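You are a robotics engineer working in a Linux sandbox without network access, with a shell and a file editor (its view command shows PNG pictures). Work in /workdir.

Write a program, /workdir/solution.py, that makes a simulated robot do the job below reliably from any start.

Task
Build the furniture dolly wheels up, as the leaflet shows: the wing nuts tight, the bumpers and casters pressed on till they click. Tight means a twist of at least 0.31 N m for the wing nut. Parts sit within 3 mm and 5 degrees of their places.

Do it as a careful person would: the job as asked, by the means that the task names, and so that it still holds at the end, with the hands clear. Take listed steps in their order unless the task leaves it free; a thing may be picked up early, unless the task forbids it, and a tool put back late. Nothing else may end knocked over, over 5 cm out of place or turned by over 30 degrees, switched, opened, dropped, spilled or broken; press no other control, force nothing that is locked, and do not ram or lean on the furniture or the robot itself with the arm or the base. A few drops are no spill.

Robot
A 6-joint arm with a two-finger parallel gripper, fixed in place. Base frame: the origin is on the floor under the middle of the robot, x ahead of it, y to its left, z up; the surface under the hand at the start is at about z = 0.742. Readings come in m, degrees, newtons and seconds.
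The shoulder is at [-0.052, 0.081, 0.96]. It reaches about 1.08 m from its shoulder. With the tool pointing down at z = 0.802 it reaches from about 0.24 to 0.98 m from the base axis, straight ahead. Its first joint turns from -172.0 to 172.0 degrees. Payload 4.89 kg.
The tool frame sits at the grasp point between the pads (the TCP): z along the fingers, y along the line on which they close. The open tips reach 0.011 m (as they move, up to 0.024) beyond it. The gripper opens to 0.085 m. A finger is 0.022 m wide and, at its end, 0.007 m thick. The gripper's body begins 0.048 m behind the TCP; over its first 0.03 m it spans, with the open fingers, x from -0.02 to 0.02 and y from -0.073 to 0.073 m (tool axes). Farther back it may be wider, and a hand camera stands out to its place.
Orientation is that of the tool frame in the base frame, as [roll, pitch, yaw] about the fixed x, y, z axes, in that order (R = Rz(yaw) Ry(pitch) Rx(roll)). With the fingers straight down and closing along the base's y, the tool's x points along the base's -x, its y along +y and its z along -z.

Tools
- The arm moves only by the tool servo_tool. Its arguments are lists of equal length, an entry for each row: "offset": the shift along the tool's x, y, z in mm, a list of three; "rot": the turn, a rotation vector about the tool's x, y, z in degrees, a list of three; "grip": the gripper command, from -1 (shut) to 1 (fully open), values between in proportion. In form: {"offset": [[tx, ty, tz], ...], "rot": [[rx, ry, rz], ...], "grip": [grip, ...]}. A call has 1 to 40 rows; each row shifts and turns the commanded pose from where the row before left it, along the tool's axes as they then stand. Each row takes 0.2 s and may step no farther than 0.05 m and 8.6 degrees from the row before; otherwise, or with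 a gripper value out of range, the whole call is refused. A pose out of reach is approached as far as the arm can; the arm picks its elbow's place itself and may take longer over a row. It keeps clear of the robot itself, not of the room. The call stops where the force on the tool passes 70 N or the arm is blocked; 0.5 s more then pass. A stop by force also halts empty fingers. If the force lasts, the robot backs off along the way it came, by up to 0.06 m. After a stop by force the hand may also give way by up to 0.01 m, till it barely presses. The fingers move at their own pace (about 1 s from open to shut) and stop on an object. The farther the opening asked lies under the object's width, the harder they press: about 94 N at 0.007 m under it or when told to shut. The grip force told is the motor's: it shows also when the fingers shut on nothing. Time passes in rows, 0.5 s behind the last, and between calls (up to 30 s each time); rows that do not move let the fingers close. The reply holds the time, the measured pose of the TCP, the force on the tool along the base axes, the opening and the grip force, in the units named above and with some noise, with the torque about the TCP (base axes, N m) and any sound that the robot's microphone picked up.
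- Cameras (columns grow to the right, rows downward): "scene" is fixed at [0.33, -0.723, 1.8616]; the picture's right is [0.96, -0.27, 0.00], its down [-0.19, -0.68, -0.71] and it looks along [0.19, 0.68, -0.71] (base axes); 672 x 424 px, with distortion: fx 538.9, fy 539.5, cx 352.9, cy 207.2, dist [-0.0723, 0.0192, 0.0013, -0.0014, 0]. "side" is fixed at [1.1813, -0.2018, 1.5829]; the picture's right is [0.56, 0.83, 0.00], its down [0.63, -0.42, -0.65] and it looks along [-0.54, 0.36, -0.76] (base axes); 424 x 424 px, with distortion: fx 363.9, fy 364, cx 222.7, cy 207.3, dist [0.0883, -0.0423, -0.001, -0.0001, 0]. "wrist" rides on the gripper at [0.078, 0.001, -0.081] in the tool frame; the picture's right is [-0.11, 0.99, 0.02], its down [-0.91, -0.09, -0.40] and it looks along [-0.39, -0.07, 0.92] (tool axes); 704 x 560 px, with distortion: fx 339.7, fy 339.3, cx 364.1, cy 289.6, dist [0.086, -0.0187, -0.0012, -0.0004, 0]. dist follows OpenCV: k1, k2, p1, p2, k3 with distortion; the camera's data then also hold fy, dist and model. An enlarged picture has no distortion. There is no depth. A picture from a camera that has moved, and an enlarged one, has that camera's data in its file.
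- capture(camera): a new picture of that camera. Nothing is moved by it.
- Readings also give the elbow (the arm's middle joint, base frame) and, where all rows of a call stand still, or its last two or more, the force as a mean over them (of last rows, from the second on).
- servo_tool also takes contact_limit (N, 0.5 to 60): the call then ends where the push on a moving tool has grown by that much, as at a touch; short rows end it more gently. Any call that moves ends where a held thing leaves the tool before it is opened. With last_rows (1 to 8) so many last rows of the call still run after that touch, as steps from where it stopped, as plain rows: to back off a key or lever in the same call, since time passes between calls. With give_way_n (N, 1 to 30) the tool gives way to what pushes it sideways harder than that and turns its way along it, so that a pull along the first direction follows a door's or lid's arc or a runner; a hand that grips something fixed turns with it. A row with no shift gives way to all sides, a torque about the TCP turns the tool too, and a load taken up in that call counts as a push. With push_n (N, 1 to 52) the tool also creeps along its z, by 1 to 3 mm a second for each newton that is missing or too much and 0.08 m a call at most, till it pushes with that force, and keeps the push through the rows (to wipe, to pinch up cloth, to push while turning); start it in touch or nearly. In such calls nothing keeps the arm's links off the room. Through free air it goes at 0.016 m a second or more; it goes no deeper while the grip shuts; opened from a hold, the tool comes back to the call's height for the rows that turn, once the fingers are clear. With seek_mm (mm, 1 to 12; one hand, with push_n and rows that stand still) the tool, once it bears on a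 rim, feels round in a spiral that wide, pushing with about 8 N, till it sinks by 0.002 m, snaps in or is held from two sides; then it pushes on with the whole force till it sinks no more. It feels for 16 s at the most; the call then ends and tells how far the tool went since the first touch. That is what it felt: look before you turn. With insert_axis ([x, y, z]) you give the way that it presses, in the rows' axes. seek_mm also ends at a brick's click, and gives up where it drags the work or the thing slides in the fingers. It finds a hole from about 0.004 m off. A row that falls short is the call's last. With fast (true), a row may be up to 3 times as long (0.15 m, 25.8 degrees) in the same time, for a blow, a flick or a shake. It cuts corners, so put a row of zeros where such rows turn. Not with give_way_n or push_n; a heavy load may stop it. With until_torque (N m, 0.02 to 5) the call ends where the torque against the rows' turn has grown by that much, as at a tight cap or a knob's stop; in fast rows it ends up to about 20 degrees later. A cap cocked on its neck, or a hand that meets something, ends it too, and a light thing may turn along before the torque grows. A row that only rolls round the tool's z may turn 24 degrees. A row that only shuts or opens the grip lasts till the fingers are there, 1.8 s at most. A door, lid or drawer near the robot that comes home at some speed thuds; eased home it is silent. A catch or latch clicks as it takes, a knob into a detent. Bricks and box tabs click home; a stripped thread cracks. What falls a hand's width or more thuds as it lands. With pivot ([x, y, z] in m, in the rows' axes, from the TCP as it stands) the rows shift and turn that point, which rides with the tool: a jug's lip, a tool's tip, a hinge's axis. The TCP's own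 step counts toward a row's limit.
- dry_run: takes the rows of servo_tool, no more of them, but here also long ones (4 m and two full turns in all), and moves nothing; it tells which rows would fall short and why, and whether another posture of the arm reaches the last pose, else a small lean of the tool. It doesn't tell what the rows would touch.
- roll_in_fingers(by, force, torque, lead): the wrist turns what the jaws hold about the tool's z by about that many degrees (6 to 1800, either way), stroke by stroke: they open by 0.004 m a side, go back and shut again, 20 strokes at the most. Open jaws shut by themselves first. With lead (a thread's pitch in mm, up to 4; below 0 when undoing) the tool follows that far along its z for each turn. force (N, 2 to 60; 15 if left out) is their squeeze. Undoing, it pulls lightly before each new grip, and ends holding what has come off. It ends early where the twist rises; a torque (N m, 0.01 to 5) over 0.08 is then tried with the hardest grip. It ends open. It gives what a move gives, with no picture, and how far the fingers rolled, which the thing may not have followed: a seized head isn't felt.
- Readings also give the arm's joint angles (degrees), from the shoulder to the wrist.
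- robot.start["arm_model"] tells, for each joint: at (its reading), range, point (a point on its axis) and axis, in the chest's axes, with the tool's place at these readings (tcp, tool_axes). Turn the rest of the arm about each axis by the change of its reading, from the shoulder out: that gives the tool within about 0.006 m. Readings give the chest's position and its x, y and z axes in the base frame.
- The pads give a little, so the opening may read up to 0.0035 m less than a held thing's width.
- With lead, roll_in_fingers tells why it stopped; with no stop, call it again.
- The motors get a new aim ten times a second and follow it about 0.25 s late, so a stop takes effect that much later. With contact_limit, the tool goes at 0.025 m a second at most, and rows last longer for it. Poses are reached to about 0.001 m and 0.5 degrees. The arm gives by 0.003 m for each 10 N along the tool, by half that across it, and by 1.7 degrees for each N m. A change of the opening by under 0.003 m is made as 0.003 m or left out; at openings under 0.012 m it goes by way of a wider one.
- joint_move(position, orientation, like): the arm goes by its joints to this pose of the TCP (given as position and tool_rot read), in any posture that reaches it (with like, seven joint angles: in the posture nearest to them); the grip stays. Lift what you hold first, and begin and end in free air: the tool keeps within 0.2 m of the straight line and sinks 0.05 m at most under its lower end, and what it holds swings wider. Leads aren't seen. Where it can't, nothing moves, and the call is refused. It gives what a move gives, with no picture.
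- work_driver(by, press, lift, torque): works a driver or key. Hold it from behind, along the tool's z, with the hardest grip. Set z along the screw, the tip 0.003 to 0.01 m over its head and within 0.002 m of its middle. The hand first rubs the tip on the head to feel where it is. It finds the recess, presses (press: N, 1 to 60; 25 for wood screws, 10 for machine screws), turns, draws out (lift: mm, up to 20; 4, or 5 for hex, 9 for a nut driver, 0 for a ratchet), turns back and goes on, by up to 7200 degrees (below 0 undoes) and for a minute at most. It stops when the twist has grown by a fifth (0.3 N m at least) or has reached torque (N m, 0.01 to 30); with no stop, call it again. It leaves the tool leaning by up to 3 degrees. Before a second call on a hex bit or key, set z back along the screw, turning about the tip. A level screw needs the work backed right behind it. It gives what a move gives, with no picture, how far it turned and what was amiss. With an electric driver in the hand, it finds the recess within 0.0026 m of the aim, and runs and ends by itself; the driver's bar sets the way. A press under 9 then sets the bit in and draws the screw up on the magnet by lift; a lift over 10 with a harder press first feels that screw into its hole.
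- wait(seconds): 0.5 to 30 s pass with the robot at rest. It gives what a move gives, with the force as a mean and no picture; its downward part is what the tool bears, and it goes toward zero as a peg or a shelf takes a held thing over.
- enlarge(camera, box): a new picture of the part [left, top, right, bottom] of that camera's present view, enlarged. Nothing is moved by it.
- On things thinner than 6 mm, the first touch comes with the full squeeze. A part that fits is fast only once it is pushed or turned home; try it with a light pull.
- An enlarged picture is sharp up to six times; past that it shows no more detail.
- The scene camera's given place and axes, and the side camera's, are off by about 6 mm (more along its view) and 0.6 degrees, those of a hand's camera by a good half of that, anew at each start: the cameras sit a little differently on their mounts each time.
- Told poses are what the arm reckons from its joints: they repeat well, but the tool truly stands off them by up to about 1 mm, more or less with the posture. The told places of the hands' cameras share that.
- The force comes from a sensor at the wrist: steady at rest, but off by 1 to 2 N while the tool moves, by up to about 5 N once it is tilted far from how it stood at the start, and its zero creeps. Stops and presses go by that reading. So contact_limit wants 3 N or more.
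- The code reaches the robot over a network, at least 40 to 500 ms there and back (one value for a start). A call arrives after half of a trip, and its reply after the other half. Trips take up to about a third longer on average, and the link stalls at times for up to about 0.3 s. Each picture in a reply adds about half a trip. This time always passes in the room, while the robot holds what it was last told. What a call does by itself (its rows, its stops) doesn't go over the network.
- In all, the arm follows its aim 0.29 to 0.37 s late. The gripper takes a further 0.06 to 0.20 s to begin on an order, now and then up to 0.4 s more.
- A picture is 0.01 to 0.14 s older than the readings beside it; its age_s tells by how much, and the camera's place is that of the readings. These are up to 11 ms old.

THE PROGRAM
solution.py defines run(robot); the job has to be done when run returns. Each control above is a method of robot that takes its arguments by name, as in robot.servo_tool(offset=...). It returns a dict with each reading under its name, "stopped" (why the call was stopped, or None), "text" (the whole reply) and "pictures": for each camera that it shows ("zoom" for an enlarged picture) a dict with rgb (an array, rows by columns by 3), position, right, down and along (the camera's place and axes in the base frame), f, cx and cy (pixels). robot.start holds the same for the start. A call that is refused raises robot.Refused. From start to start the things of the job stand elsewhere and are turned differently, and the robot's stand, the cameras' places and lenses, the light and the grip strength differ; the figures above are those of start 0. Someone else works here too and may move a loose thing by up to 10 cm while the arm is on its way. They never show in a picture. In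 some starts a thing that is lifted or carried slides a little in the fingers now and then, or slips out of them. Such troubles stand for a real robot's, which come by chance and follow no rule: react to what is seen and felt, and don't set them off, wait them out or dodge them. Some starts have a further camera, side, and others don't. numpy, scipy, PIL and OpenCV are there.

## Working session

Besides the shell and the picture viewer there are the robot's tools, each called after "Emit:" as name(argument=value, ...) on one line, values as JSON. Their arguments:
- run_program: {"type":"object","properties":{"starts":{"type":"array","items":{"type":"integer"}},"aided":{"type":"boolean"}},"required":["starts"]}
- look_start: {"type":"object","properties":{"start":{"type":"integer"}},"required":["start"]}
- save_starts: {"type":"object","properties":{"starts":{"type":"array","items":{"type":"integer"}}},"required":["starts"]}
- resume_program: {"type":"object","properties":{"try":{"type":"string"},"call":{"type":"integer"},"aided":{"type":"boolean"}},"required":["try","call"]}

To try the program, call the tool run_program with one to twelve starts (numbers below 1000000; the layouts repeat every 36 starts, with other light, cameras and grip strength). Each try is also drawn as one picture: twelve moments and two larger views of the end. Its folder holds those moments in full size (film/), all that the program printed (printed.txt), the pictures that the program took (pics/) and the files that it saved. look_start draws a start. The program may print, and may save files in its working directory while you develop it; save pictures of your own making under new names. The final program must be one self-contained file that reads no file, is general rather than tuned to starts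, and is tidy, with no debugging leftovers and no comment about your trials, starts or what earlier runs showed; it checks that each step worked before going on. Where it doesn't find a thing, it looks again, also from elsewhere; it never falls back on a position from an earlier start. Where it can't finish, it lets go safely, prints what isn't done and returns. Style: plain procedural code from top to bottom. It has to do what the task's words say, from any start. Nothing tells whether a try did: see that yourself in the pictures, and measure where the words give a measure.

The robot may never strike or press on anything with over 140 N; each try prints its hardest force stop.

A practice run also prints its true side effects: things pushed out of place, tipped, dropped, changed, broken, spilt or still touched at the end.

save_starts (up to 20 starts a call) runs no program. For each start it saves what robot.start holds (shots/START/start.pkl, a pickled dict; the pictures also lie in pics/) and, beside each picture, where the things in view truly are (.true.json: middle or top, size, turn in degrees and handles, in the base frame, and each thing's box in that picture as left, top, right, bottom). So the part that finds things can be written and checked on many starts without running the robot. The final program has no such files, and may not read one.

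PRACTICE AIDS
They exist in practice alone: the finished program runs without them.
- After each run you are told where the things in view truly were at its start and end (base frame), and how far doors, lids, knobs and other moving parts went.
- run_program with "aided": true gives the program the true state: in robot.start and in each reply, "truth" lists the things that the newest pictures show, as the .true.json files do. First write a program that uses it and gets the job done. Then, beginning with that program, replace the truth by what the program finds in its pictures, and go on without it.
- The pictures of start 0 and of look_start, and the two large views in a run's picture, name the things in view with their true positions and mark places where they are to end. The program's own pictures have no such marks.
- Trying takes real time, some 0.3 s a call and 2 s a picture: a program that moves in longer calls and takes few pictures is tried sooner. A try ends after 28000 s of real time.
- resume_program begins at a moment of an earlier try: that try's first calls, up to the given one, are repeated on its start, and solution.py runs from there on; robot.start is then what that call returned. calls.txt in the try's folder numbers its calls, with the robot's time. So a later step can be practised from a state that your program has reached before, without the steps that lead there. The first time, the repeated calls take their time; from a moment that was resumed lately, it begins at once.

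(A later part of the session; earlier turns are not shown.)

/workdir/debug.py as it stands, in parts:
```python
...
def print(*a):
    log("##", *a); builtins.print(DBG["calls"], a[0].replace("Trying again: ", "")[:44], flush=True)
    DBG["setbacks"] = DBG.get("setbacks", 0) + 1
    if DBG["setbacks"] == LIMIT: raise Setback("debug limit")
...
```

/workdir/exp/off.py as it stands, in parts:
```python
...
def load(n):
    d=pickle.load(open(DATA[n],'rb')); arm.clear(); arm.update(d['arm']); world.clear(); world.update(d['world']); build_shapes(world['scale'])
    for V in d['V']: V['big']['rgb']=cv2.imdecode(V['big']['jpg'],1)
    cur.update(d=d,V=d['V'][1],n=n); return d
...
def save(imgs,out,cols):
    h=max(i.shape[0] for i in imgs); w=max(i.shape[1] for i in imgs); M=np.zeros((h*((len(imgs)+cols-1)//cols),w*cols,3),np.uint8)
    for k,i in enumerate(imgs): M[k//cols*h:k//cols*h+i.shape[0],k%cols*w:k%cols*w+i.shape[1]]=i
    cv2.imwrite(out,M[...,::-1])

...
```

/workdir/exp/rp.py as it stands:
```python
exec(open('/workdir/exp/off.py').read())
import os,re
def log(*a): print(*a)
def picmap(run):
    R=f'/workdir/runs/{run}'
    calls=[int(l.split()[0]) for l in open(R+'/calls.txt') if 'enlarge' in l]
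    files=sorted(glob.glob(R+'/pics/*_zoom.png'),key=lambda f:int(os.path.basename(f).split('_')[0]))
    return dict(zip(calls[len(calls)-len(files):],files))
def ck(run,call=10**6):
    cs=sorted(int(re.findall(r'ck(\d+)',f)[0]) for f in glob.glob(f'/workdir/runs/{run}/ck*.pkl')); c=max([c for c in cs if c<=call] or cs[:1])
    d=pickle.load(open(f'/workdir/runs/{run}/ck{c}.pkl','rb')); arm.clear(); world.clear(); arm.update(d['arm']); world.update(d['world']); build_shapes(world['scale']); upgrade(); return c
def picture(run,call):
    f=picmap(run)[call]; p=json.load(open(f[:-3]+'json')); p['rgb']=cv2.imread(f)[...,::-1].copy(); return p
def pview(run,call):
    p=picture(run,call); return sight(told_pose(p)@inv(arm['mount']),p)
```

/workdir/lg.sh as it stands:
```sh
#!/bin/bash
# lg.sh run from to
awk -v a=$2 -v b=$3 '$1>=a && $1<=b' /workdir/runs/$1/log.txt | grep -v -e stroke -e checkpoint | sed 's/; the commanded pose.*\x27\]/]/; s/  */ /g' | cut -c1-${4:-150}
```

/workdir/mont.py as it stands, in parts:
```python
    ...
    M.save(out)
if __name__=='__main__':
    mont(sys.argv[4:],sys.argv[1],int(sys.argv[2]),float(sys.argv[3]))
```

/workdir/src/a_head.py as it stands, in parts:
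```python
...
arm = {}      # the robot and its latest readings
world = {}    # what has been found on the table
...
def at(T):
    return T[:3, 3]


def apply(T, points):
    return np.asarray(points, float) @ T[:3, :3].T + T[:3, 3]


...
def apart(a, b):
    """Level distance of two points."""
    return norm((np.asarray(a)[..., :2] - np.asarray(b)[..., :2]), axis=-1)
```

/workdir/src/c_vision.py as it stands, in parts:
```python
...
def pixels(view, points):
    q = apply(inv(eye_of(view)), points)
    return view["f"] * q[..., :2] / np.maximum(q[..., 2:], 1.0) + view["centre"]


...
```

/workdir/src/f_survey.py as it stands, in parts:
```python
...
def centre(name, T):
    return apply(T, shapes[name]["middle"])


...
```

```bash
cd /workdir && ./lg.sh 021_start3 1 140 160 | grep -e found -e rack -e lead -e inspect -e deck | head -50; echo; ./lg.sh 021_start3 370 470 200 | grep -v -e xxx | tail -70
```

```text
27 42s deck [530.5 479.4 737.6] -47.05 105.89 [-3.7 1.8 -0.5] [-0.2 -0.3 0.3] 0.87
37 56s rack 0.95
42 56s found washer [ 356.1 -139.3 21.2] 1.0 1.0
43 56s found washer [356.7 -54.7 21.2] 1.0 1.0
44 56s found washer [357.2 30.1 21.2] 1.0 0.97
45 56s found washer [359.5 115.2 21.2] 1.0 0.97
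51 56s found nut [ 185.2 -182. 0. ] 1.0 0.96
53 56s found caster [137.1 210.2 17.4] -0.03 0.87
61 56s found caster [320.1 205.7 17.8] -0.06 0.64
63 56s found nut [ 498.9 -150.4 -0. ] 1.0 0.9
65 56s found caster [313.5 206.1 17.9] -0.04 0.66
68 56s found nut [541.8 -66.5 -0. ] 1.0 0.87
70 56s found caster [509.5 150.5 17.2] -0.03 0.83
84 88s rack 0.86
91 88s found washer [356.9 30.4 21.2] 1.0 0.98
92 88s found washer [359.2 115.4 21.2] 1.0 0.99
93 88s found batten [-250.4 -32.4 -0. ] 1.0 0.95
94 88s found batten [-375.4 16.9 -0. ] 1.0 0.97
97 88s found bumper [-163.3 -175.4 -0. ] 1.0 0.99
102 88s found caster [ 2.4 -196.8 17.2] -0.04 0.93
106 88s found bumper [-271.5 170.8 -0. ] 1.0 0.95
127 116s rack 0.39
136 116s found bumper [-542.8 -6.2 -0. ] 1.0 0.95

370 816s check deck [-0.3 -0.1 -0. ] -0.05 0.85
371 816s on seat bumper [ 0.6 -0. 1. ] [0. 0. 0.4] 0.9
376 826s ! ['heard: snap'] [317.8 536.2 798.2] [-4.3 -4.3 19.8]
376 826s press 22 [-4.1 -4.5 19.5] [-0.3 0.1 -1.2] True
381 833s check deck [-0. -0. -0.] -0.03 0.85
382 833s on seat bumper [ 0.1 -0.4 1. ] [-0. 0. -1.6] 0.93
382 833s plan batten [-251. -32. 0.] 42.36 5.59 0.64 [56. 0. 0. 16.] [35. -0. -0. 82.]
385 837s confirm batten [ 0. -0.2 0. ] [ 0. -0. -0.] 0.97
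387 839s confirm batten [-0.1 -0.1 0. ] [ 0. -0. -0.] 0.91
389 844s gripped batten 42.3 42.36 46.1 [0.4 0.3 0.1]
390 844s in hand [0.2 0.1 0. ] [-0. 0. 0.] [ 0.1 0.1 -0.1] [-0. -0.1 -0. ] 0.95
391 846s ! ['stopped in row 3: the held thing left the tool] [336.8 640.3 787.9] [ 0.3 -1.1 5.6]
391 846s ## Trying again: the batten slipped out of the fingers.
397 855s found batten [-262.1 -30.1 0. ] 1.0 0.92
397 855s plan batten [-262. -30. 0.] 42.36 11.43 0.04 [56. 0. -0. 23.] [35. -0. -0. 82.]
400 859s confirm batten [ 0.1 -0.3 0. ] [ 0. -0. 0.] 0.98
402 861s confirm batten [-0.1 -0.1 0. ] [ 0. -0. -0.] 0.91
404 866s gripped batten 42.3 42.36 46.2 [0.5 0.6 0.7]
405 866s in hand [ 0.1 -0.2 0. ] [-0. 0. -0.] [ 0.2 0.1 -0.3] [-0. -0.1 -0. ] 0.96
408 872s check grip [ 0. -0.1 -0.1] [ 0.2 0.2 -0. ] 0.96 42.3 0
409 872s check deck [-0. 0.1 0. ] -0.05 0.89
411 872s marks [[0.1, 0.5, 0.0, 0.8], [-0.1, 0.4, 0.0, 0.97]]
413 879s slid on [0.3 0.9 0.4] 39.71 0.0 [ 0.3 -0.6 1.2]
418 888s check deck [ 0.1 -0.1 -0. ] 0.11 0.93
419 888s on seat batten [0.6 0.1 0. ] [ 0. 0. -0.2] 0.91
419 888s plan batten [-375. 17. 0.] 42.36 11.43 0.06 [64. 0. 0. 28.] [33. -0. -0. 80.]
422 893s confirm batten [-0.1 -0.1 -0. ] [ 0. -0. 0.] 0.97
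424 895s confirm batten [ 0.1 -0.3 0. ] [ 0. -0. -0.] 0.89
426 900s gripped batten 42.3 42.36 45.7 [0.2 0.8 0.7]
427 900s in hand [-0.3 0.4 0. ] [-0. 0. 0.] [ 0.2 0.1 -0.2] [-0.1 -0.1 -0. ] 0.96
429 904s ! ['heard: thud', 'stopped in row 8: the held thing left the tool] [357.9 677.2 904.5] [-0.2 0.4 -0.3]
429 904s ## Trying again: the batten slipped out of the fingers.
433 910s check deck [ 0.2 -0.1 -0. ] -0.01 0.9
434 910s on seat batten [-7.3 -1.1 0. ] [-0. 0. -0.3] 0.17
434 910s ## Trying again: the batten is not on its place.
439 916s found batten [-334.5 17. -0. ] 1.0 0.97
439 916s plan batten [-335. 17. -0.] 42.36 11.43 0.07 [61. 0. 0. 28.] [33. -0. -0. 80.]
442 920s confirm batten [ 0.4 -0.2 -0. ] [ 0. -0. 0.] 0.97
444 922s confirm batten [-0.1 -0.1 0. ] [ 0. -0. -0.] 0.89
446 927s gripped batten 42.3 42.36 46.0 [0.4 0.1 0.3]
447 927s in hand [ 0.5 -0.3 -0. ] [-0. 0. 0.] [ 0.2 0.1 -0.2] [-0.1 -0.1 -0. ] 0.95
448 930s ! ['stopped in row 3: the held thing left the tool] [316.6 735.8 787.4] [-0.6 -1.5 4. ]
448 930s ## Trying again: the batten slipped out of the fingers.
454 939s found batten [-334.2 17.9 0. ] 1.0 0.97
454 939s plan batten [-334. 18. 0.] 42.36 11.43 1.73 [60. 0. 0. 28.] [31. -0. -0. 78.]
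457 944s confirm batten [ 0.2 1.6 -0. ] [-0. 0. 0.6] 0.04
457 944s ## Trying again: the batten is not where it was seen.
462 950s found batten [-383. -49.3 -0. ] 1.0 0.98
462 950s plan batten [-383. -49. -0.] 42.36 11.43 0.09 [66. 0. 0. 33.] [33. -0. -0. 80.]
465 954s confirm batten [ 0.3 -0.4 -0. ] [ 0. -0. 0.] 0.97
467 956s confirm batten [-0.3 0.2 0. ] [ 0. -0. -0.] 0.9
469 961s gripped batten 42.3 42.36 46.3 [0.3 0.1 0.5]
470 961s in hand [ 0.3 -0.1 -0. ] [-0. 0. -0.] [ 0.2 0.1 -0.3] [-0.1 -0.1 -0. ] 0.96
```

```bash
cd /workdir && for r in 8 3 6 18; do echo == $r; grep -e lead -e inspect -e rack runs/021_start$r/log.txt | sed 's/  */ /g' | cut -c1-120 | head -40; grep checkpoint runs/021_start$r/log.txt | head -1; done
```

```text
== 8
37 52s rack 0.79
78 71s rack 0.77
120 90s rack 0.37
144 90s lead caster 0.68
150 110s inspect caster [470.5 230.6 14.8] 0.84 True [[0.26, 0.05, 0.96, 1068.53], [0.96, -0.01, -0.26, 48.1], [-0.0, 1.
156 144s rack 0.8
189 380s rack 0.77
226 771s rack 0.37
246 771s lead caster 0.61
252 1014s inspect caster [ 25.2 161.4 28.5] 0.88 True [[0.96, 0.05, 0.29, 809.6], [0.29, -0.02, -0.96, 436.23], [-0.04, 
252 1014s lead caster 0.59
258 1049s inspect caster [-90.1 260. 79.2] 0.63 True [[-0.54, -0.8, -0.27, 891.09], [0.43, 0.02, -0.9, 606.72], [0.72, -
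258 1049s checkpoint real 2871 cpu 992
== 3
37 56s rack 0.95
84 88s rack 0.86
127 116s rack 0.39
153 116s lead caster 0.66
159 145s inspect caster [318.7 250. 15.5] 0.84 False [[-0.25, 0.02, 0.97, 893.07], [0.97, 0.05, 0.24, 394.8], [-0.04, 1.
236 467s lead nut 0.7
242 588s inspect nut [596.5 120.8 17.5] 0.46 True [[0.56, -0.47, 0.68, 1021.74], [0.61, -0.32, -0.73, 138.98], [0.56, 0.
242 588s lead nut 0.69
248 611s inspect nut [-31.9 -1.1 25.9] 0.43 True [[-0.35, -0.59, -0.73, 508.19], [-0.62, -0.45, 0.65, 502.06], [-0.71, 0
248 611s lead nut 0.66
254 630s inspect nut [ -83.1 -208.6 3.5] 0.58 True [[0.65, -0.21, -0.73, 335.05], [-0.73, 0.12, -0.68, 400.27], [0.22, 0
784 1602s lead nut 0.61
790 1624s inspect nut [-147.7 -132.1 20.4] 0.55 True [[0.49, 0.56, 0.67, 325.81], [0.76, 0.11, -0.64, 530.92], [-0.44, 0
790 1624s lead nut 0.58
796 1646s inspect nut [-119.6 -85.1 64.7] 0.41 True [[-0.04, -0.2, 0.98, 366.39], [1.0, -0.09, 0.03, 533.0], [0.08, 0.98
796 1646s lead nut 0.57
802 1668s inspect nut [ -94.6 -124. 10.2] 0.48 True [[0.66, 0.16, -0.73, 368.99], [-0.7, -0.23, -0.68, 479.56], [-0.27, 
802 1668s lead nut 0.56
808 1691s inspect nut [-148.9 -90. 72.7] 0.42 True [[0.74, 0.2, 0.64, 364.75], [0.68, -0.24, -0.7, 538.03], [0.01, 0.95,
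808 1691s lead nut 0.55
814 1712s inspect nut [ -51.8 -188.2 57.4] 0.55 True [[-0.46, 0.2, 0.87, 350.49], [0.8, -0.34, 0.5, 358.93], [0.39, 0.92
969 2032s lead nut 0.76
975 2132s inspect nut [610.1 140.5 17.8] 0.47 True [[-0.47, 0.63, -0.62, 1045.56], [0.12, 0.74, 0.66, 119.26], [0.88, 0.
975 2132s lead nut 0.73
981 2151s inspect nut [597.5 84.9 15.6] 0.46 True [[-0.58, -0.58, -0.57, 1006.66], [-0.77, 0.17, 0.62, 88.93], [-0.26, 0
981 2151s lead nut 0.68
987 2171s inspect nut [ -51. -184.7 35.2] 0.66 True [[0.75, -0.32, -0.58, 378.39], [-0.63, -0.08, -0.77, 401.48], [0.2, 
254 630s checkpoint real 1564 cpu 494
== 6
37 55s rack 0.91
81 84s rack 0.71
124 108s rack 0.26
158 130s rack 0.89
193 387s rack 0.71
231 752s rack 0.26
255 752s lead caster 0.64
261 1019s inspect caster [-94.6 242.5 90.6] 0.56 True [[0.07, -0.94, -0.34, 841.83], [0.95, 0.17, -0.26, 257.64], [0.3, 
261 1019s lead caster 0.62
267 1058s inspect caster [203.2 6.9 87.1] 0.39 True [[-0.39, 0.22, 0.9, 603.65], [0.16, -0.94, 0.3, -117.02], [0.91, 0.2
267 1058s lead caster 0.58
273 1094s inspect caster [ -5. 228.3 104.6] 0.55 True [[-0.23, -0.96, -0.13, 848.16], [0.79, -0.11, -0.6, 189.59], [0.57
273 1094s lead caster 0.57
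279 1130s inspect caster [-211.4 -26. 70.4] 0.36 True [[0.89, -0.41, 0.21, 514.16], [0.45, 0.86, -0.22, 304.01], [-0.09,
279 1130s lead caster 0.57
285 1168s inspect caster [-64.7 233.1 105.1] 0.54 True [[-0.15, 0.98, -0.16, 840.9], [-0.95, -0.1, 0.28, 241.61], [0.26,
887 2276s lead caster 0.45
893 2290s inspect caster [409.5 -63.5 19.7] 0.27 True [[0.31, -0.15, -0.94, 623.66], [0.19, 0.98, -0.1, -273.32], [0.93,
941 2410s rack 0.85
976 2430s rack 0.7
1013 2452s rack 0.41
1042 2472s rack 0.86
1077 2712s rack 0.71
1114 3080s rack 0.39
1137 3080s lead caster 0.64
1143 3301s inspect caster [-100.8 235.3 97.6] 0.51 True [[0.09, -0.96, -0.27, 844.08], [0.99, 0.12, -0.1, 263.73], [0.13
1143 3301s lead caster 0.61
1149 3334s inspect caster [204.2 4. 87. ] 0.4 True [[-0.3, -0.19, -0.94, 670.25], [0.19, 0.95, -0.26, -96.23], [0.94, -0
1149 3334s lead caster 0.55
1155 3370s inspect caster [204. 77. 86.2] 0.4 True [[0.98, -0.19, -0.08, 696.47], [0.21, 0.94, 0.26, -87.03], [0.02, -0.
1155 3370s lead caster 0.51
1161 3406s inspect caster [205.5 29.2 82.1] 0.41 True [[0.97, -0.2, -0.13, 654.1], [0.22, 0.94, 0.25, -98.01], [0.07, -0
1161 3406s lead caster 0.49
1167 3444s inspect caster [403.5 93.9 38.6] 0.35 True [[-0.26, 0.24, -0.94, 789.29], [0.1, -0.96, -0.27, -257.43], [-0.9
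1173 3479s rack 0.23
1192 3490s rack 0.55
1212 3503s rack 0.4
1227 3512s rack 0.35
1242 3522s rack 0.28
1260 3533s rack 0.4
285 1168s checkpoint real 3038 cpu 1064
== 18
37 56s rack 1.0
83 84s rack 0.93
130 110s rack 0.34
157 110s lead nut 0.7
163 139s inspect nut [452.3 -82. 10.6] 0.97 False [[-0.4, -0.92, -0.0, 766.46], [0.92, -0.4, -0.0, -121.57], [0.0, -0.0,
169 144s rack 1.0
207 442s rack 0.94
247 842s rack 0.34
271 842s lead caster 0.71
277 1144s inspect caster [146.8 212.7 26.9] 0.46 True [[-0.98, -0.13, 0.13, 835.74], [0.14, -0.06, 0.99, 262.84], [-0.12
277 1144s lead caster 0.68
283 1181s inspect caster [195.9 -44.4 91.6] 0.39 True [[-0.45, 0.42, 0.79, 618.56], [0.07, -0.86, 0.5, 68.92], [0.89, 0.
283 1181s lead caster 0.52
289 1218s inspect caster [ 311.6 -146.8 48.7] 0.41 True [[0.88, -0.42, 0.21, 597.57], [0.46, 0.86, -0.2, -36.79], [-0.09
289 1218s lead caster 0.49
295 1254s inspect caster [ 252.8 -142.3 107.2] 0.43 True [[0.17, 0.35, -0.92, 622.51], [-0.3, -0.87, -0.39, 27.78], [-0.
295 1254s lead caster 0.48
301 1291s inspect caster [411.6 8.1 31.5] 0.41 True [[-0.81, -0.45, -0.37, 823.26], [-0.25, 0.85, -0.47, 13.51], [0.52, 
1000 2579s rack 1.0
1038 2600s rack 0.92
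1078 2622s rack 0.38
1108 2642s rack 1.0
1146 2910s rack 0.91
1186 3295s rack 0.37
1210 3295s lead caster 0.67
1216 3543s inspect caster [198.8 -55.5 79.3] 0.39 True [[0.76, -0.42, -0.5, 634.81], [0.5, 0.87, 0.02, 85.58], [0.43, -0
1216 3543s lead caster 0.53
1222 3580s inspect caster [-101.5 -28.1 143.5] 0.48 True [[0.62, 0.78, -0.05, 508.55], [-0.74, 0.57, -0.36, 371.28], [-0
1222 3580s lead caster 0.53
1228 3618s inspect caster [ 309.3 -145.2 51.8] 0.41 True [[0.84, -0.41, -0.36, 629.54], [0.46, 0.89, 0.06, -33.28], [0.3
1228 3618s lead caster 0.5
1234 3652s inspect caster [ 251.7 -144.6 111.2] 0.41 True [[0.7, -0.41, -0.59, 609.57], [0.51, 0.86, 0.02, 15.24], [0.5,
1234 3652s lead caster 0.48
1240 3690s inspect caster [-224.2 240. 83. ] 0.61 True [[-0.48, -0.87, -0.13, 661.48], [0.58, -0.2, -0.79, 634.12], [0.6
1258 3753s rack 1.0
1296 3772s rack 0.91
1336 3793s rack 0.39
1366 3812s rack 1.0
1404 4067s rack 0.91
1444 4457s rack 0.37
301 1291s checkpoint real 3228 cpu 1174
```

Emit:
save_starts(starts=[15,16,17,18])

```text
shots/15: start.pkl, pics/000_scene.true.json, pics/000_wrist.true.json, pics/000_side.true.json
shots/16: start.pkl, pics/000_scene.true.json, pics/000_wrist.true.json, pics/000_side.true.json
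shots/17: start.pkl, pics/000_scene.true.json, pics/000_wrist.true.json, pics/000_side.true.json
shots/18: start.pkl, pics/000_scene.true.json, pics/000_wrist.true.json, pics/000_side.true.json
```

```bash
cd /workdir && ls shots && cat exp/off.py && cat > exp/miss.py <<'E'
exec(open('/workdir/exp/rp.py').read())
import sys
for run in sys.argv[1:]:
    n=int(run.split('start')[1]); c=ck(run,0)
    print('==',run,c)
    tr=[]
    for cam in ('scene','side','wrist'):
        for f in glob.glob(f'/workdir/shots/{n}/**/*{cam}.true.json',recursive=True):
            d=json.load(open(f)); d=d if isinstance(d,list) else d.get('things',d)
            for t in d:
                p=t.get('middle') or t.get('top')
                if p and not any(t['name']==a and norm(np.array(p)*1000-b)<2 for a,b in tr): tr.append((t['name'],np.array(p)*1000))
    K={'caster':'caster','wing nut':'nut','washer':'washer','corner bumper':'bumper','caster batten':'batten'}
    used=[]
    for a,p in tr:
        if a in K:
            m=[q for q in world['loose'] if q['kind']==K[a] and apart(centre(q['kind'],q['T']),p)<35]
            used+=m
            if not m: print(' missed',a,p,apply(inv(world['deck']),p).round())
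    for q in world['loose']:
        if not any(q is u for u in used): print(' extra',q['kind'],centre(q['kind'],q['T']).round(),apply(inv(world['deck']),centre(q['kind'],q['T'])).round(),q['score'],q['askew'])
    print(' counts',{k:sum(a==k for a,_ in tr) for k in K})
E
python3 exp/miss.py 021_start{1,3,5,6,8,9,12,14,15,16,17,18}
```

```text
0
1
10
11
12
13
14
15
16
17
18
19
2
3
4
5
6
7
8
9
import pickle,glob,json,sys,time
for f in sorted(glob.glob('/workdir/src/[a-z]_*.py')): exec(compile(open(f).read(),f,'exec'))
np.set_printoptions(precision=2,suppress=True,linewidth=170)
sys.path.insert(0,'/workdir')
DATA={int(p.split('start')[1].split('/')[0]):p for p in sorted(glob.glob('/workdir/runs/01[2-4]_start*/data.pkl'))}
cur={}
def load(n):
    d=pickle.load(open(DATA[n],'rb')); arm.clear(); arm.update(d['arm']); world.clear(); world.update(d['world']); build_shapes(world['scale'])
    for V in d['V']: V['big']['rgb']=cv2.imdecode(V['big']['jpg'],1)
    cur.update(d=d,V=d['V'][1],n=n); return d
def truth(n):
    th={}
    for f in glob.glob(f'/workdir/shots/{n}/pics/*.true.json'):
        for t in json.load(open(f))['things']: th[tuple(t['centre'])]=t
    return list(th.values())
class Fake:
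    def enlarge(s,camera,box):
        V=cur['V']; B=V['big']; L=arm['lens']; k=704/(box[2]-box[0]); H=round((box[3]-box[1])*k)
        f=L['f']*k; cx=(L['cx']-box[0])*k; cy=(L['cy']-box[1])*k; q=f/B['f']
        src=B['rgb'] if q>0.7 else cv2.GaussianBlur(B['rgb'],(0,0),0.45/q)
        rgb=V['wide']['rgb'] if k<1.01 else cv2.warpAffine(src,np.array([[q,0,cx-.5-q*B['centre'][0]],[0,q,cy-.5-q*B['centre'][1]]]),(704,H))
        T=V['wide']['told']
        return dict(pictures=dict(zoom=dict(rgb=rgb,f=f,cx=cx,cy=cy,position=at(T)/1000,right=T[:3,0],down=T[:3,1],along=T[:3,2])))
def goto(k):
    cur['V']=cur['d']['V'][k]; arm['T']=arm['aim']=cur['V']['T']; arm['robot']=Fake()
def draw(img,view,shape,T,col=(255,255,0)):
    p,_,_=outline(shape,T,at(eye_of(view)))
    for u,v in pixels(view,p): cv2.circle(img,(int(u*8+.5),int(v*8+.5)),4,col,-1,cv2.LINE_AA,3)
def save(imgs,out,cols):
    h=max(i.shape[0] for i in imgs); w=max(i.shape[1] for i in imgs); M=np.zeros((h*((len(imgs)+cols-1)//cols),w*cols,3),np.uint8)
    for k,i in enumerate(imgs): M[k//cols*h:k//cols*h+i.shape[0],k%cols*w:k%cols*w+i.shape[1]]=i
    cv2.imwrite(out,M[...,::-1])

def upgrade():
    for k, v in {"tried": [], "rack score": 0.7, "bench": world["deck"]}.items(): world.setdefault(k, v)
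    for p in world["loose"]: p.setdefault("askew", False)
    if "lost" in world and not isinstance(world["lost"], tuple): world["lost"] = next(k for k in SEATS if free_seats(k)), world["lost"]
    world.setdefault("tight", False)
== 021_start1 143
 extra caster [590.  10. 811.] [ 279. -144.   65.] 0.9215074616988175 False
 extra caster [662.  49. 811.] [282. -63.  65.] 0.8740447676628342 False
 extra washer [621. -48. 768.] [ 345. -147.   21.] 1.0 False
 extra washer [694.  -8. 768.] [348. -64.  21.] 1.0 False
 extra washer [765.  30. 768.] [351.  17.  21.] 1.0 False
 extra washer [835.  67. 768.] [355.  96.  21.] 0.9655172413793104 False
 extra caster [517.  65. 761.] [ 195. -179.   15.] 0.9585024830771656 False
 extra nut [867. 246. 758.] [217. 214.  11.] 0.9318183305081087 False
 extra nut [901. -67. 758.] [503.  85.  11.] 0.9337088932406228 False
 extra caster [978. 175. 761.] [334. 274.  15.] 0.8815713874918183 False
 extra nut [995.  88. 758.] [418. 245.  11.] 0.8656450270950324 False
 extra batten [406. 548. 760.] [-277.  -30.   13.] 0.9875783106502485 False
 extra batten [340. 628. 760.] [-380.  -46.   13.] 0.99090318388564 False
 extra bumper [328. 391. 755.] [-181. -177.    8.] 1.0 False
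 extra bumper [503. 743. 755.] [-397.  153.    8.] 0.9685641461342396 False
 extra bumper [575. 846. 755.] [-449.  267.    8.] 0.9704347826086956 False
 extra bumper [361. 808. 755.] [-525.   63.    8.] 0.9660152931180969 False
 extra nut [ 718. -171.  758.] [ 501. -125.   11.] 1.0 False
 counts {'caster': 0, 'wing nut': 0, 'washer': 0, 'corner bumper': 0, 'caster batten': 0}
== 021_start3 254
 extra washer [671. 124. 760.] [ 356. -139.   22.] 1.0 False
 extra washer [734. 181. 760.] [357. -55.  22.] 1.0 False
 extra nut [523. 220. 749.] [ 185. -182.   12.] 0.9602195479906417 False
 extra caster [798. 483. 753.] [180. 198.  15.] 0.8733215811893812 False
 extra nut [760.  12. 749.] [ 499. -150.   12.] 0.9033599163530059 False
 extra nut [851.  38. 749.] [542. -67.  12.] 0.8711317142764271 False
 extra caster [1032.  213.  753.] [537. 185.  15.] 0.8333650310553568 False
 extra washer [796. 239. 760.] [357.  30.  22.] 0.9793814432989691 False
 extra washer [860. 295. 760.] [359. 115.  22.] 0.9862542955326459 False
 extra batten [336. 641. 751.] [-250.  -32.   14.] 0.9502484659551691 False
 extra batten [287. 766. 751.] [-375.   17.   14.] 0.9715669982991321 False
 extra bumper [291. 479. 746.] [-163. -175.    8.] 0.994052676295667 False
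 extra caster [364. 381. 753.] [ -41. -189.   15.] 0.9284811526702204 False
 extra bumper [471. 795. 746.] [-272.  171.    8.] 0.9511986301369862 False
 extra bumper [156. 872. 746.] [-543.   -6.    8.] 0.951571792693288 False
 extra bumper [119. 784. 746.] [-503.  -93.    8.] 0.9345794392523364 False
 extra caster [931. 417. 753.] [318. 251.  15.] 1.0 False
 extra nut [327. 392. 741.] [ -75. -209.    3.] 1.0 True
 counts {'caster': 0, 'wing nut': 0, 'washer': 0, 'corner bumper': 0, 'caster batten': 0}
== 021_start5 123
 extra caster [562. 161. 799.] [279. -66.  66.] 0.9243242778709289 False
 extra washer [545.  58. 754.] [ 353. -141.   22.] 1.0 False
 extra washer [607. 113. 754.] [345. -58.  22.] 1.0 False
 extra washer [669. 166. 754.] [338.  23.  22.] 1.0 False
 extra washer [731. 218. 754.] [331. 104.  22.] 1.0 False
 extra caster [405. 210. 748.] [ 148. -166.   15.] 0.9422010052465054 False
 extra caster [771. 368. 748.] [232. 224.  15.] 0.8701291362674017 False
 extra nut [777.  72. 744.] [477.  57.  11.] 0.8750901202235832 False
 extra nut [581.  -7. 752.] [ 427. -149.   19.] 0.9511047564627141 False
 extra nut [681. -91. 744.] [ 554. -116.   11.] 0.9367041198501872 False
 extra nut [863. 215. 744.] [410. 210.  11.] 0.885377727098913 False
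 extra caster [731. -28. 748.] [531. -39.  15.] 0.9077202321401266 False
 extra batten [239. 706. 746.] [-352.  -13.   13.] 0.9961231962093475 False
 extra batten [319. 650. 746.] [-260.   20.   13.] 0.9903184165232357 False
 extra bumper [196. 486. 741.] [-197. -176.    8.] 0.951571792693288 False
 extra bumper [404. 885. 741.] [-402.  225.    8.] 0.9650655021834061 False
 extra bumper [319. 869. 741.] [-438.  147.    8.] 0.959005669428696 False
 extra bumper [246. 894. 741.] [-501.  101.    8.] 0.9592013888888888 False
 counts {'caster': 0, 'wing nut': 0, 'washer': 0, 'corner bumper': 0, 'caster batten': 0}
== 021_start6 285
 extra washer [ 560. -234.  765.] [ 325. -103.   20.] 1.0 False
 extra washer [ 635. -219.  765.] [326. -25.  20.] 1.0 False
 extra washer [ 711. -203.  765.] [327.  52.  20.] 1.0 False
 extra nut [ 750. -256.  763.] [387.  78.  18.] 0.9144707564349589 False
 extra caster [ 955. -254.  759.] [430. 280.  14.] 0.8647940373264024 False
 extra nut [ 537. -375.  755.] [ 457. -155.   11.] 0.9608981712790561 False
 extra nut [ 582. -366.  755.] [ 458. -110.   11.] 0.9323930501264367 False
 extra caster [ 704. -383.  759.] [502.   6.  14.] 0.944402486393789 False
 extra caster [ 676. -442.  759.] [553. -34.  14.] 0.8952815857762731 False
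 extra batten [525. 347. 757.] [-250.  -11.   13.] 0.9791260855832757 False
 extra nut [830. -86. 755.] [239. 193.  11.] 0.927670890937214 False
 extra bumper [507. 441. 752.] [-346.   -8.    8.] 0.960834386026983 False
 extra batten [629. 654. 757.] [-527.  158.   13.] 0.9809113245123463 False
 extra bumper [753. 405. 752.] [-258.  225.    8.] 0.9145705843741547 False
 extra bumper [498. 585. 752.] [-488.   15.    8.] 0.9145813247563986 False
 extra bumper [416. 624. 752.] [-544.  -57.    8.] 0.920681557419759 False
 extra washer [ 786. -188.  765.] [328. 128.  20.] 0.9862068965517241 False
 counts {'caster': 0, 'wing nut': 0, 'washer': 0, 'corner bumper': 0, 'caster batten': 0}
== 021_start8 258
 extra caster [768.  80. 805.] [271. -49.  65.] 0.8900921395745609 False
 extra washer [733. -18. 762.] [ 337. -129.   21.] 1.0 False
 extra nut [628.  79. 752.] [ 201. -170.   11.] 0.9592373729714208 False
 extra nut [664. -40. 752.] [ 322. -199.   11.] 0.9062859932473308 False
 extra nut [893. -20. 760.] [421.   8.  19.] 0.8723301127593152 False
 extra nut [780. -31. 760.] [373. -95.  19.] 0.8519197221104181 False
 extra washer [871.  65. 762.] [336.  32.  21.] 0.986254295532646 False
 extra washer [941. 108. 762.] [335. 114.  21.] 0.9791465892551416 False
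 extra batten [534. 538. 754.] [-243.  -19.   13.] 0.9395910019745698 False
 extra bumper [605. 833. 748.] [-461.  192.    8.] 0.9331842193704077 False
 extra batten [663. 740. 754.] [-351.  194.   13.] 0.980565369514946 False
 extra bumper [454. 583. 748.] [-322.  -65.    8.] 0.9880749574105622 False
 extra bumper [359. 627. 748.] [-408. -125.    8.] 0.9880749574105622 False
 extra bumper [416. 786. 748.] [-517.    5.    8.] 0.9600679694137638 False
 extra caster [1111.   49.  755.] [471. 231.  15.] 1.0 True
 extra washer [802.  24. 762.] [336. -48.  21.] 0.9862068965517241 False
 extra caster [833. 401. 755.] [ 27. 169.  15.] 1.0 True
 extra caster [874. 575. 787.] [-103.  293.   46.] 1.0 True
 counts {'caster': 0, 'wing nut': 0, 'washer': 0, 'corner bumper': 0, 'caster batten': 0}
== 021_start9 155
 extra washer [701. 132. 769.] [ 328. -129.   22.] 1.0 False
 extra washer [767. 180. 769.] [333. -48.  22.] 1.0 False
 extra washer [833. 226. 769.] [337.  33.  22.] 0.9689655172413792 False
 extra nut [966. 216. 767.] [429. 130.  20.] 0.8106779767341741 False
 extra nut [776. -46. 758.] [ 514. -182.   11.] 0.840805814953779 False
 extra nut [1044.  366.  758.] [360. 285.  11.] 0.8865619206706837 False
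 extra caster [945.  68. 762.] [531.  21.  15.] 0.8867171168533933 False
 extra nut [846.  23. 758.] [504. -84.  11.] 0.8777977466264724 False
 extra washer [901. 274. 769.] [343. 116.  22.] 0.9622740798799443 False
 extra batten [410. 648. 760.] [-257.  -33.   13.] 0.9683778173813374 False
 extra caster [471. 378. 762.] [  -7. -155.   15.] 0.9143817117684258 False
 extra caster [760. 539. 762.] [ 48. 172.  15.] 0.9344477070965106 False
 extra bumper [571. 791. 755.] [-267.  182.    8.] 0.9482835488185465 False
 extra batten [395. 783. 760.] [-371.   40.   13.] 0.976715454820297 False
 extra bumper [231. 674. 755.] [-388. -157.    8.] 0.9761499148211242 False
 extra bumper [329. 832. 755.] [-451.   19.    8.] 0.923534409515718 False
 extra bumper [168. 791. 755.] [-519. -133.    8.] 0.9371282922684793 False
 extra caster [956. 378. 762.] [296. 224.  15.] 1.0 False
 counts {'caster': 0, 'wing nut': 0, 'washer': 0, 'corner bumper': 0, 'caster batten': 0}
== 021_start12 156
 extra washer [616.  80. 767.] [ 373. -120.   22.] 1.0 False
 extra washer [678. 138. 767.] [361. -37.  22.] 1.0 False
 extra washer [738. 201. 767.] [344.  48.  22.] 1.0 False
 extra caster [429. 193. 761.] [ 173. -208.   15.] 0.8677980634901259 False
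 extra caster [844. 103. 761.] [485.  79.  15.] 0.859967046948694 False
 extra caster [968. 375. 761.] [334. 337.  15.] 0.8913667710610943 False
 extra nut [698. -66. 757.] [ 539. -138.   12.] 0.9084862259983668 False
 extra nut [769.  12. 757.] [516. -35.  12.] 0.9105843915951388 False
 extra washer [800. 260. 767.] [331. 133.  22.] 0.986254295532646 False
 extra batten [398. 689. 759.] [-251.   51.   14.] 0.9591418008409907 False
 extra batten [285. 731. 759.] [-350.  -17.   14.] 0.9768788427481793 False
 extra caster [665. 552. 761.] [ 15. 190.  15.] 0.9073921679438404 False
 extra nut [806. 424. 757.] [201. 233.  12.] 0.8888258733183941 False
 extra bumper [454. 895. 754.] [-387.  216.    8.] 0.959552495697074 False
 extra bumper [317. 837. 754.] [-419.   71.    8.] 0.9598290598290597 False
 extra bumper [232. 814. 754.] [-449.  -13.    8.] 0.9541206457094307 False
 extra bumper [ 93. 730. 754.] [-460. -174.    8.] 0.9371282922684792 False
 extra nut [679.  31. 766.] [449. -97.  20.] 1.0 True
 counts {'caster': 0, 'wing nut': 0, 'washer': 0, 'corner bumper': 0, 'caster batten': 0}
== 021_start14 254
 extra washer [643. 251. 765.] [ 353. -146.   23.] 1.0 False
 extra washer [729. 398. 765.] [347.  25.  23.] 0.9758620689655173 False
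 extra nut [664. 287. 763.] [ 351. -104.   20.] 0.9222729584991971 False
 extra nut [798. 418. 763.] [395.  78.  20.] 0.9232962347747612 False
 extra caster [826. 564. 758.] [341. 217.  16.] 0.9619065579850379 False
 extra caster [870. 256. 758.] [542. -20.  16.] 0.972945857856912 False
 extra nut [810. 155. 754.] [ 545. -138.   12.] 0.9475986086268644 False
 extra washer [775. 472. 765.] [347. 111.  23.] 0.9896551724137931 False
 extra batten [208. 744. 756.] [-278.   41.   14.] 0.9696553757632667 False
 extra batten [ 94. 730. 756.] [-368.  -32.   14.] 0.9801731542650777 False
 extra bumper [203. 480. 751.] [-142. -185.    9.] 0.994037478705281 False
 extra caster [448. 742. 758.] [-74. 167.  16.] 0.941757140716437 False
 extra bumper [212. 964. 751.] [-392.  229.    9.] 0.9642449114696089 False
 extra bumper [ 61. 931. 751.] [-502.  121.    9.] 0.9829351535836177 False
 extra bumper [ 17. 815. 751.] [-477.   -1.    9.] 0.9745114698385726 False
 extra nut [865. 440. 763.] [440. 133.  20.] 1.0 False
 extra washer [687. 323. 765.] [351. -61.  23.] 0.9931034482758619 False
 extra caster [516. 348. 792.] [ 194. -131.   49.] 1.0 True
 counts {'caster': 0, 'wing nut': 0, 'washer': 0, 'corner bumper': 0, 'caster batten': 0}
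== 021_start15 130
 extra washer [ 512. -363.  763.] [ 311. -185.   21.] 1.0 False
 extra washer [ 593. -350.  763.] [ 319. -104.   21.] 1.0 False
 extra washer [ 672. -336.  763.] [327. -24.  21.] 1.0 False
 extra washer [ 752. -322.  763.] [334.  57.  21.] 0.9620689655172414 False
 extra caster [ 478. -172.  757.] [ 117. -167.   15.] 0.9375394917864655 False
 extra nut [ 735. -399.  761.] [405.  21.  19.] 0.8803108860833484 False
 extra nut [ 888. -280.  753.] [330. 199.  11.] 0.8155757463768701 False
 extra nut [ 590. -522.  753.] [ 484. -152.   11.] 0.9232077074360222 False
 extra nut [ 510. -487.  753.] [ 429. -220.   11.] 0.9100198696023599 False
 extra caster [ 719. -535.  757.] [532. -32.  15.] 0.8723968386051043 False
 extra batten [604. 323. 755.] [-326.   86.   13.] 0.9594659185409546 False
 extra batten [626. 253. 755.] [-253.   89.   13.] 0.9576381365113761 False
 extra caster [805. -32. 757.] [ 69. 185.  15.] 0.9230580692631857 False
 extra caster [825.  71. 757.] [-25. 232.  15.] 0.8313944413293033 False
 extra bumper [673. 528. 750.] [-505.  208.    8.] 0.9575191163976211 False
 extra bumper [417. 496. 750.] [-542.  -48.    8.] 0.9260832625318607 False
 extra bumper [498. 402. 750.] [-430.    5.    8.] 0.9858906525573191 False
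 extra bumper [786. 426. 750.] [-377.  289.    8.] 0.9457627118644067 False
 counts {'caster': 0, 'wing nut': 0, 'washer': 0, 'corner bumper': 0, 'caster batten': 0}
== 021_start16 137
 extra caster [680.   4. 804.] [298. -30.  66.] 0.9070014790069958 False
 extra washer [647. -97. 760.] [ 370. -109.   22.] 1.0 False
 extra washer [716. -53. 760.] [365. -27.  22.] 1.0 False
 extra washer [857.  36. 760.] [357. 140.  22.] 0.9759450171821303 False
 extra nut [872. 179. 750.] [241. 223.  11.] 0.9141180801000884 False
 extra nut [ 927. -107.  750.] [517. 130.  11.] 0.9446880089184098 False
 extra caster [ 755. -251.  754.] [557. -90.  15.] 0.909289165037463 False
 extra nut [ 793. -150.  750.] [488.  -8.  11.] 0.9113935458784304 False
 extra nut [977.  57. 750.] [399. 255.  11.] 0.8598735119657588 False
 extra caster [818.  92. 804.] [289. 134.  66.] 0.8619879185935401 False
 extra washer [786.  -8. 760.] [361.  56.  22.] 0.9896907216494847 False
 extra batten [377. 462. 752.] [-249.  -69.   13.] 1.0 False
 extra caster [765. 264. 754.] [113. 172.  15.] 0.9401002500251427 False
 extra batten [534. 675. 752.] [-357.  173.   13.] 0.9471738240158717 False
 extra bumper [271. 587. 747.] [-410.  -99.    8.] 0.9938271604938271 False
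 extra bumper [211. 528. 747.] [-388. -181.    8.] 0.9938107869142353 False
 extra bumper [192. 648. 747.] [-502. -138.    8.] 0.994052676295667 False
 extra bumper [412. 754. 747.] [-486.  106.    8.] 0.951571792693288 False
 counts {'caster': 0, 'wing nut': 0, 'washer': 0, 'corner bumper': 0, 'caster batten': 0}
== 021_start17 136
 extra caster [644. 143. 806.] [ 249. -155.   62.] 0.9301568611469573 False
 extra washer [686.  96. 764.] [ 312. -160.   20.] 1.0 False
 extra washer [744. 149. 764.] [319. -83.  20.] 1.0 False
 extra washer [802. 202. 764.] [327.  -5.  20.] 0.9655172413793104 False
 extra washer [859. 254. 764.] [334.  72.  20.] 0.9793814432989691 False
 extra caster [527. 202. 758.] [ 123. -190.   14.] 0.9615154742663384 False
 extra nut [804. 125. 762.] [380. -60.  18.] 0.9219312611748189 False
 extra nut [936. 118. 754.] [482.  24.  11.] 0.8598321056037618 False
 extra nut [871.  83. 754.] [458. -46.  11.] 0.8538279255687962 False
 extra caster [921. 427. 758.] [263. 242.  14.] 0.835604861776121 False
 extra nut [843.  -9. 754.] [ 499. -133.   11.] 0.94199180266159 False
 extra caster [1008.  135.  758.] [524.  85.  14.] 0.9257794707718678 False
 extra batten [394. 597. 756.] [-241.   12.   13.] 0.9854713732242789 False
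 extra batten [359. 700. 756.] [-336.   65.   13.] 0.9804641899803667 False
 extra bumper [510. 883. 751.] [-348.  302.    8.] 0.9683416604995728 False
 extra bumper [210. 670. 751.] [-426.  -58.    8.] 0.9821124361158432 False
 extra bumper [124. 671. 751.] [-491. -114.    8.] 0.9881053525913338 False
 extra bumper [163. 756. 751.] [-519.  -25.    8.] 0.9286321155480035 False
 counts {'caster': 0, 'wing nut': 0, 'washer': 0, 'corner bumper': 0, 'caster batten': 0}
== 021_start18 301
 extra washer [610. -48. 760.] [ 300. -165.   20.] 1.0 False
 extra washer [679. -15. 760.] [314. -90.  20.] 1.0 False
 extra washer [748.  19. 760.] [328. -14.  20.] 1.0 False
 extra nut [937. -46. 750.] [491. 100.  11.] 0.9242615050954156 False
 extra caster [ 705. -159.  754.] [ 446. -154.   14.] 0.9350496171129602 False
 extra nut [997. 106. 750.] [404. 239.  11.] 0.8155756851190928 False
 extra caster [995.  -2. 754.] [490. 173.  14.] 0.9100207465650969 False
 extra batten [491. 569. 752.] [-268.  103.   13.] 0.9648241234402725 False
 extra batten [311. 589. 752.] [-391.  -32.   13.] 1.0 False
 extra nut [777. 396. 750.] [ 40. 232.  11.] 0.8765669546764822 False
 extra caster [832. 300. 754.] [150. 219.  14.] 0.9127470829162767 False
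 extra bumper [316. 448. 747.] [-274. -110.    8.] 0.8638367253661944 False
 extra bumper [232. 674. 747.] [-506.  -45.    8.] 0.9914821124361158 False
 extra bumper [496. 713. 747.] [-382.  192.    8.] 0.9541206457094307 False
 extra bumper [330. 722. 747.] [-487.   63.    8.] 0.9150382327952421 False
 extra nut [ 766. -122.  750.] [452. -82.  11.] 1.0 False
 extra washer [817.  52. 760.] [341.  62.  20.] 0.9828178694158075 False
 counts {'caster': 0, 'wing nut': 0, 'washer': 0, 'corner bumper': 0, 'caster batten': 0}
```

```bash
cd /workdir && cat > exp/miss.py <<'E'
exec(open('/workdir/exp/rp.py').read())
def views_of(run,p,lo,hi):
    out=[]
    for c in picmap(run):
        if lo<=c<=hi:
            v=pview(run,c); uv=pixels(v,np.array([p],float))[0]
            if (uv>0).all() and (uv<v['size']).all(): out.append((c,v,uv))
    return out
if __name__=='__main__':
    ims=[]
    for run,p,hi in (('021_start6',(425,-30,760),150),('021_start18',(453,140,755),150),('021_start8',(1022,212,757),140)):
        ck(run,0); arm['gap']=85; arm['held']=None
        V=views_of(run,p,28,hi); print(run,[(c,round(v['f'])) for c,v,_ in V])
        for c,v,uv in sorted(V,key=lambda x:-x[1]['f'])[:3]:
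            im=v['rgb'].copy(); cv2.circle(im,tuple(int(x) for x in uv),12,(255,255,0),1); cv2.putText(im,f'{run} {c}',(4,14),0,0.6,(255,255,0),1); ims.append(cv2.resize(im,None,fx=.7,fy=.7))
    save(ims,'v/a.png',3)
E
python3 exp/miss.py
```

```text
021_start6 []
021_start18 []
021_start8 [(29, 370), (31, 370), (34, 370), (35, 797), (37, 761), (41, 2146), (45, 2141), (53, 1386), (58, 1396), (61, 1530), (63, 1535), (75, 370), (82, 2132), (100, 1459), (105, 1402), (108, 1579), (112, 1529)]
```

View /workdir/v/a.png

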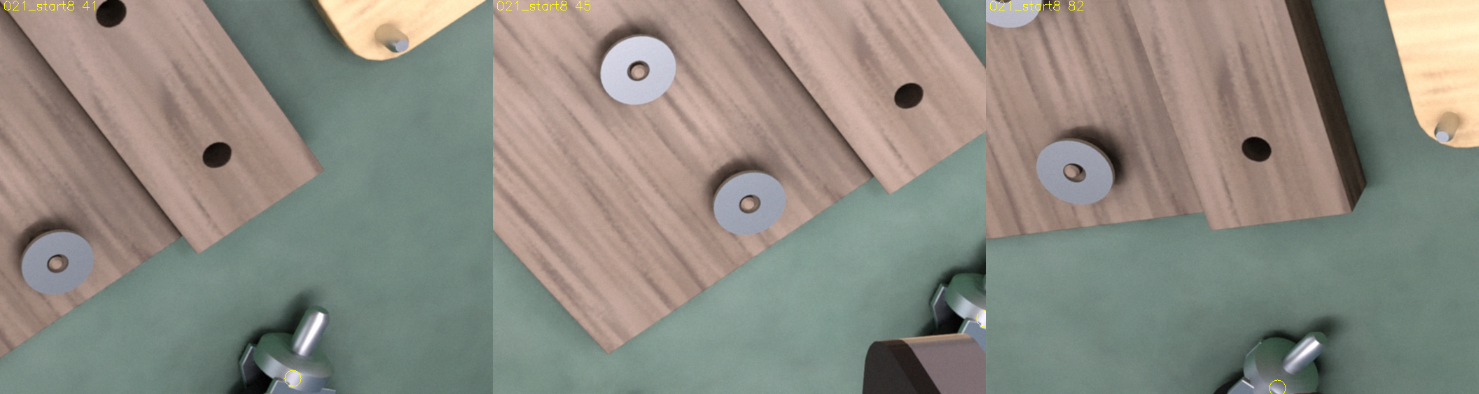

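```bash
cd /workdir && for r in 6 18 8 3; do echo $r $(ls runs/021_start$r/pics/*_zoom.png | wc -l) $(grep -c enlarge runs/021_start$r/calls.txt) $(ls runs/021_start$r/pics | sort -n | sed -n '1p;5p;$p'); done; df -h /workdir | tail -1
```

```text
6 775 775 000_scene.json 000_wrist.json 1438_zoom.png
18 999 999 000_scene.json 000_wrist.json 1747_zoom.png
8 401 401 000_scene.json 000_wrist.json 977_zoom.png
3 524 524 000_scene.json 000_wrist.json 1063_zoom.png
/dev/vda        252G  9.9G   72G  13% /
```

```bash
cd /workdir && cat > exp/t5.py <<'E'
exec(open('/workdir/exp/rp.py').read())
ims=[]
for run,p in (('021_start6',(425,-30,760)),('021_start18',(453,140,755))):
    ck(run,0); arm['gap']=85; arm['held']=None
    print(arm['base'], at(arm['mount']), arm['mount'][:3,2], arm['lens']['f'], arm['lens']['rgb'].shape)
    for c in picmap(run):
        if 32<=c<=150:
            v=pview(run,c)
            if v['f']<1.1*arm['lens']['f']:
                uv=pixels(v,np.array([p],float))[0]; print(c,uv,v['size'])
                im=v['rgb'].copy(); cv2.putText(im,f'{run} {c}',(4,14),0,0.6,(255,255,0),1); ims.append(cv2.resize(im,None,fx=.6,fy=.6))
save(ims,'v/a.png',3)
E
python3 exp/t5.py
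```

```text
[ 60.1   0.1 960. ] [ 77.19  -5.73 -79.5 ] [-0.44 -0.04  0.9 ] 331.2 (560, 704, 0)
34 [440.55 -76.91] [704 563]
78 [261.77 -68.28] [704 563]
121 [  90.01 -200.78] [704 563]
[ 60.1   0.  959.9] [ 83.9  -3.3 -85.3] [-0.47 -0.05  0.88] 322.9 (560, 704, 0)
34 [494.05 -59.14] [704 563]
80 [306.06 -16.04] [704 563]
127 [ 111.83 -124.77] [704 563]
```

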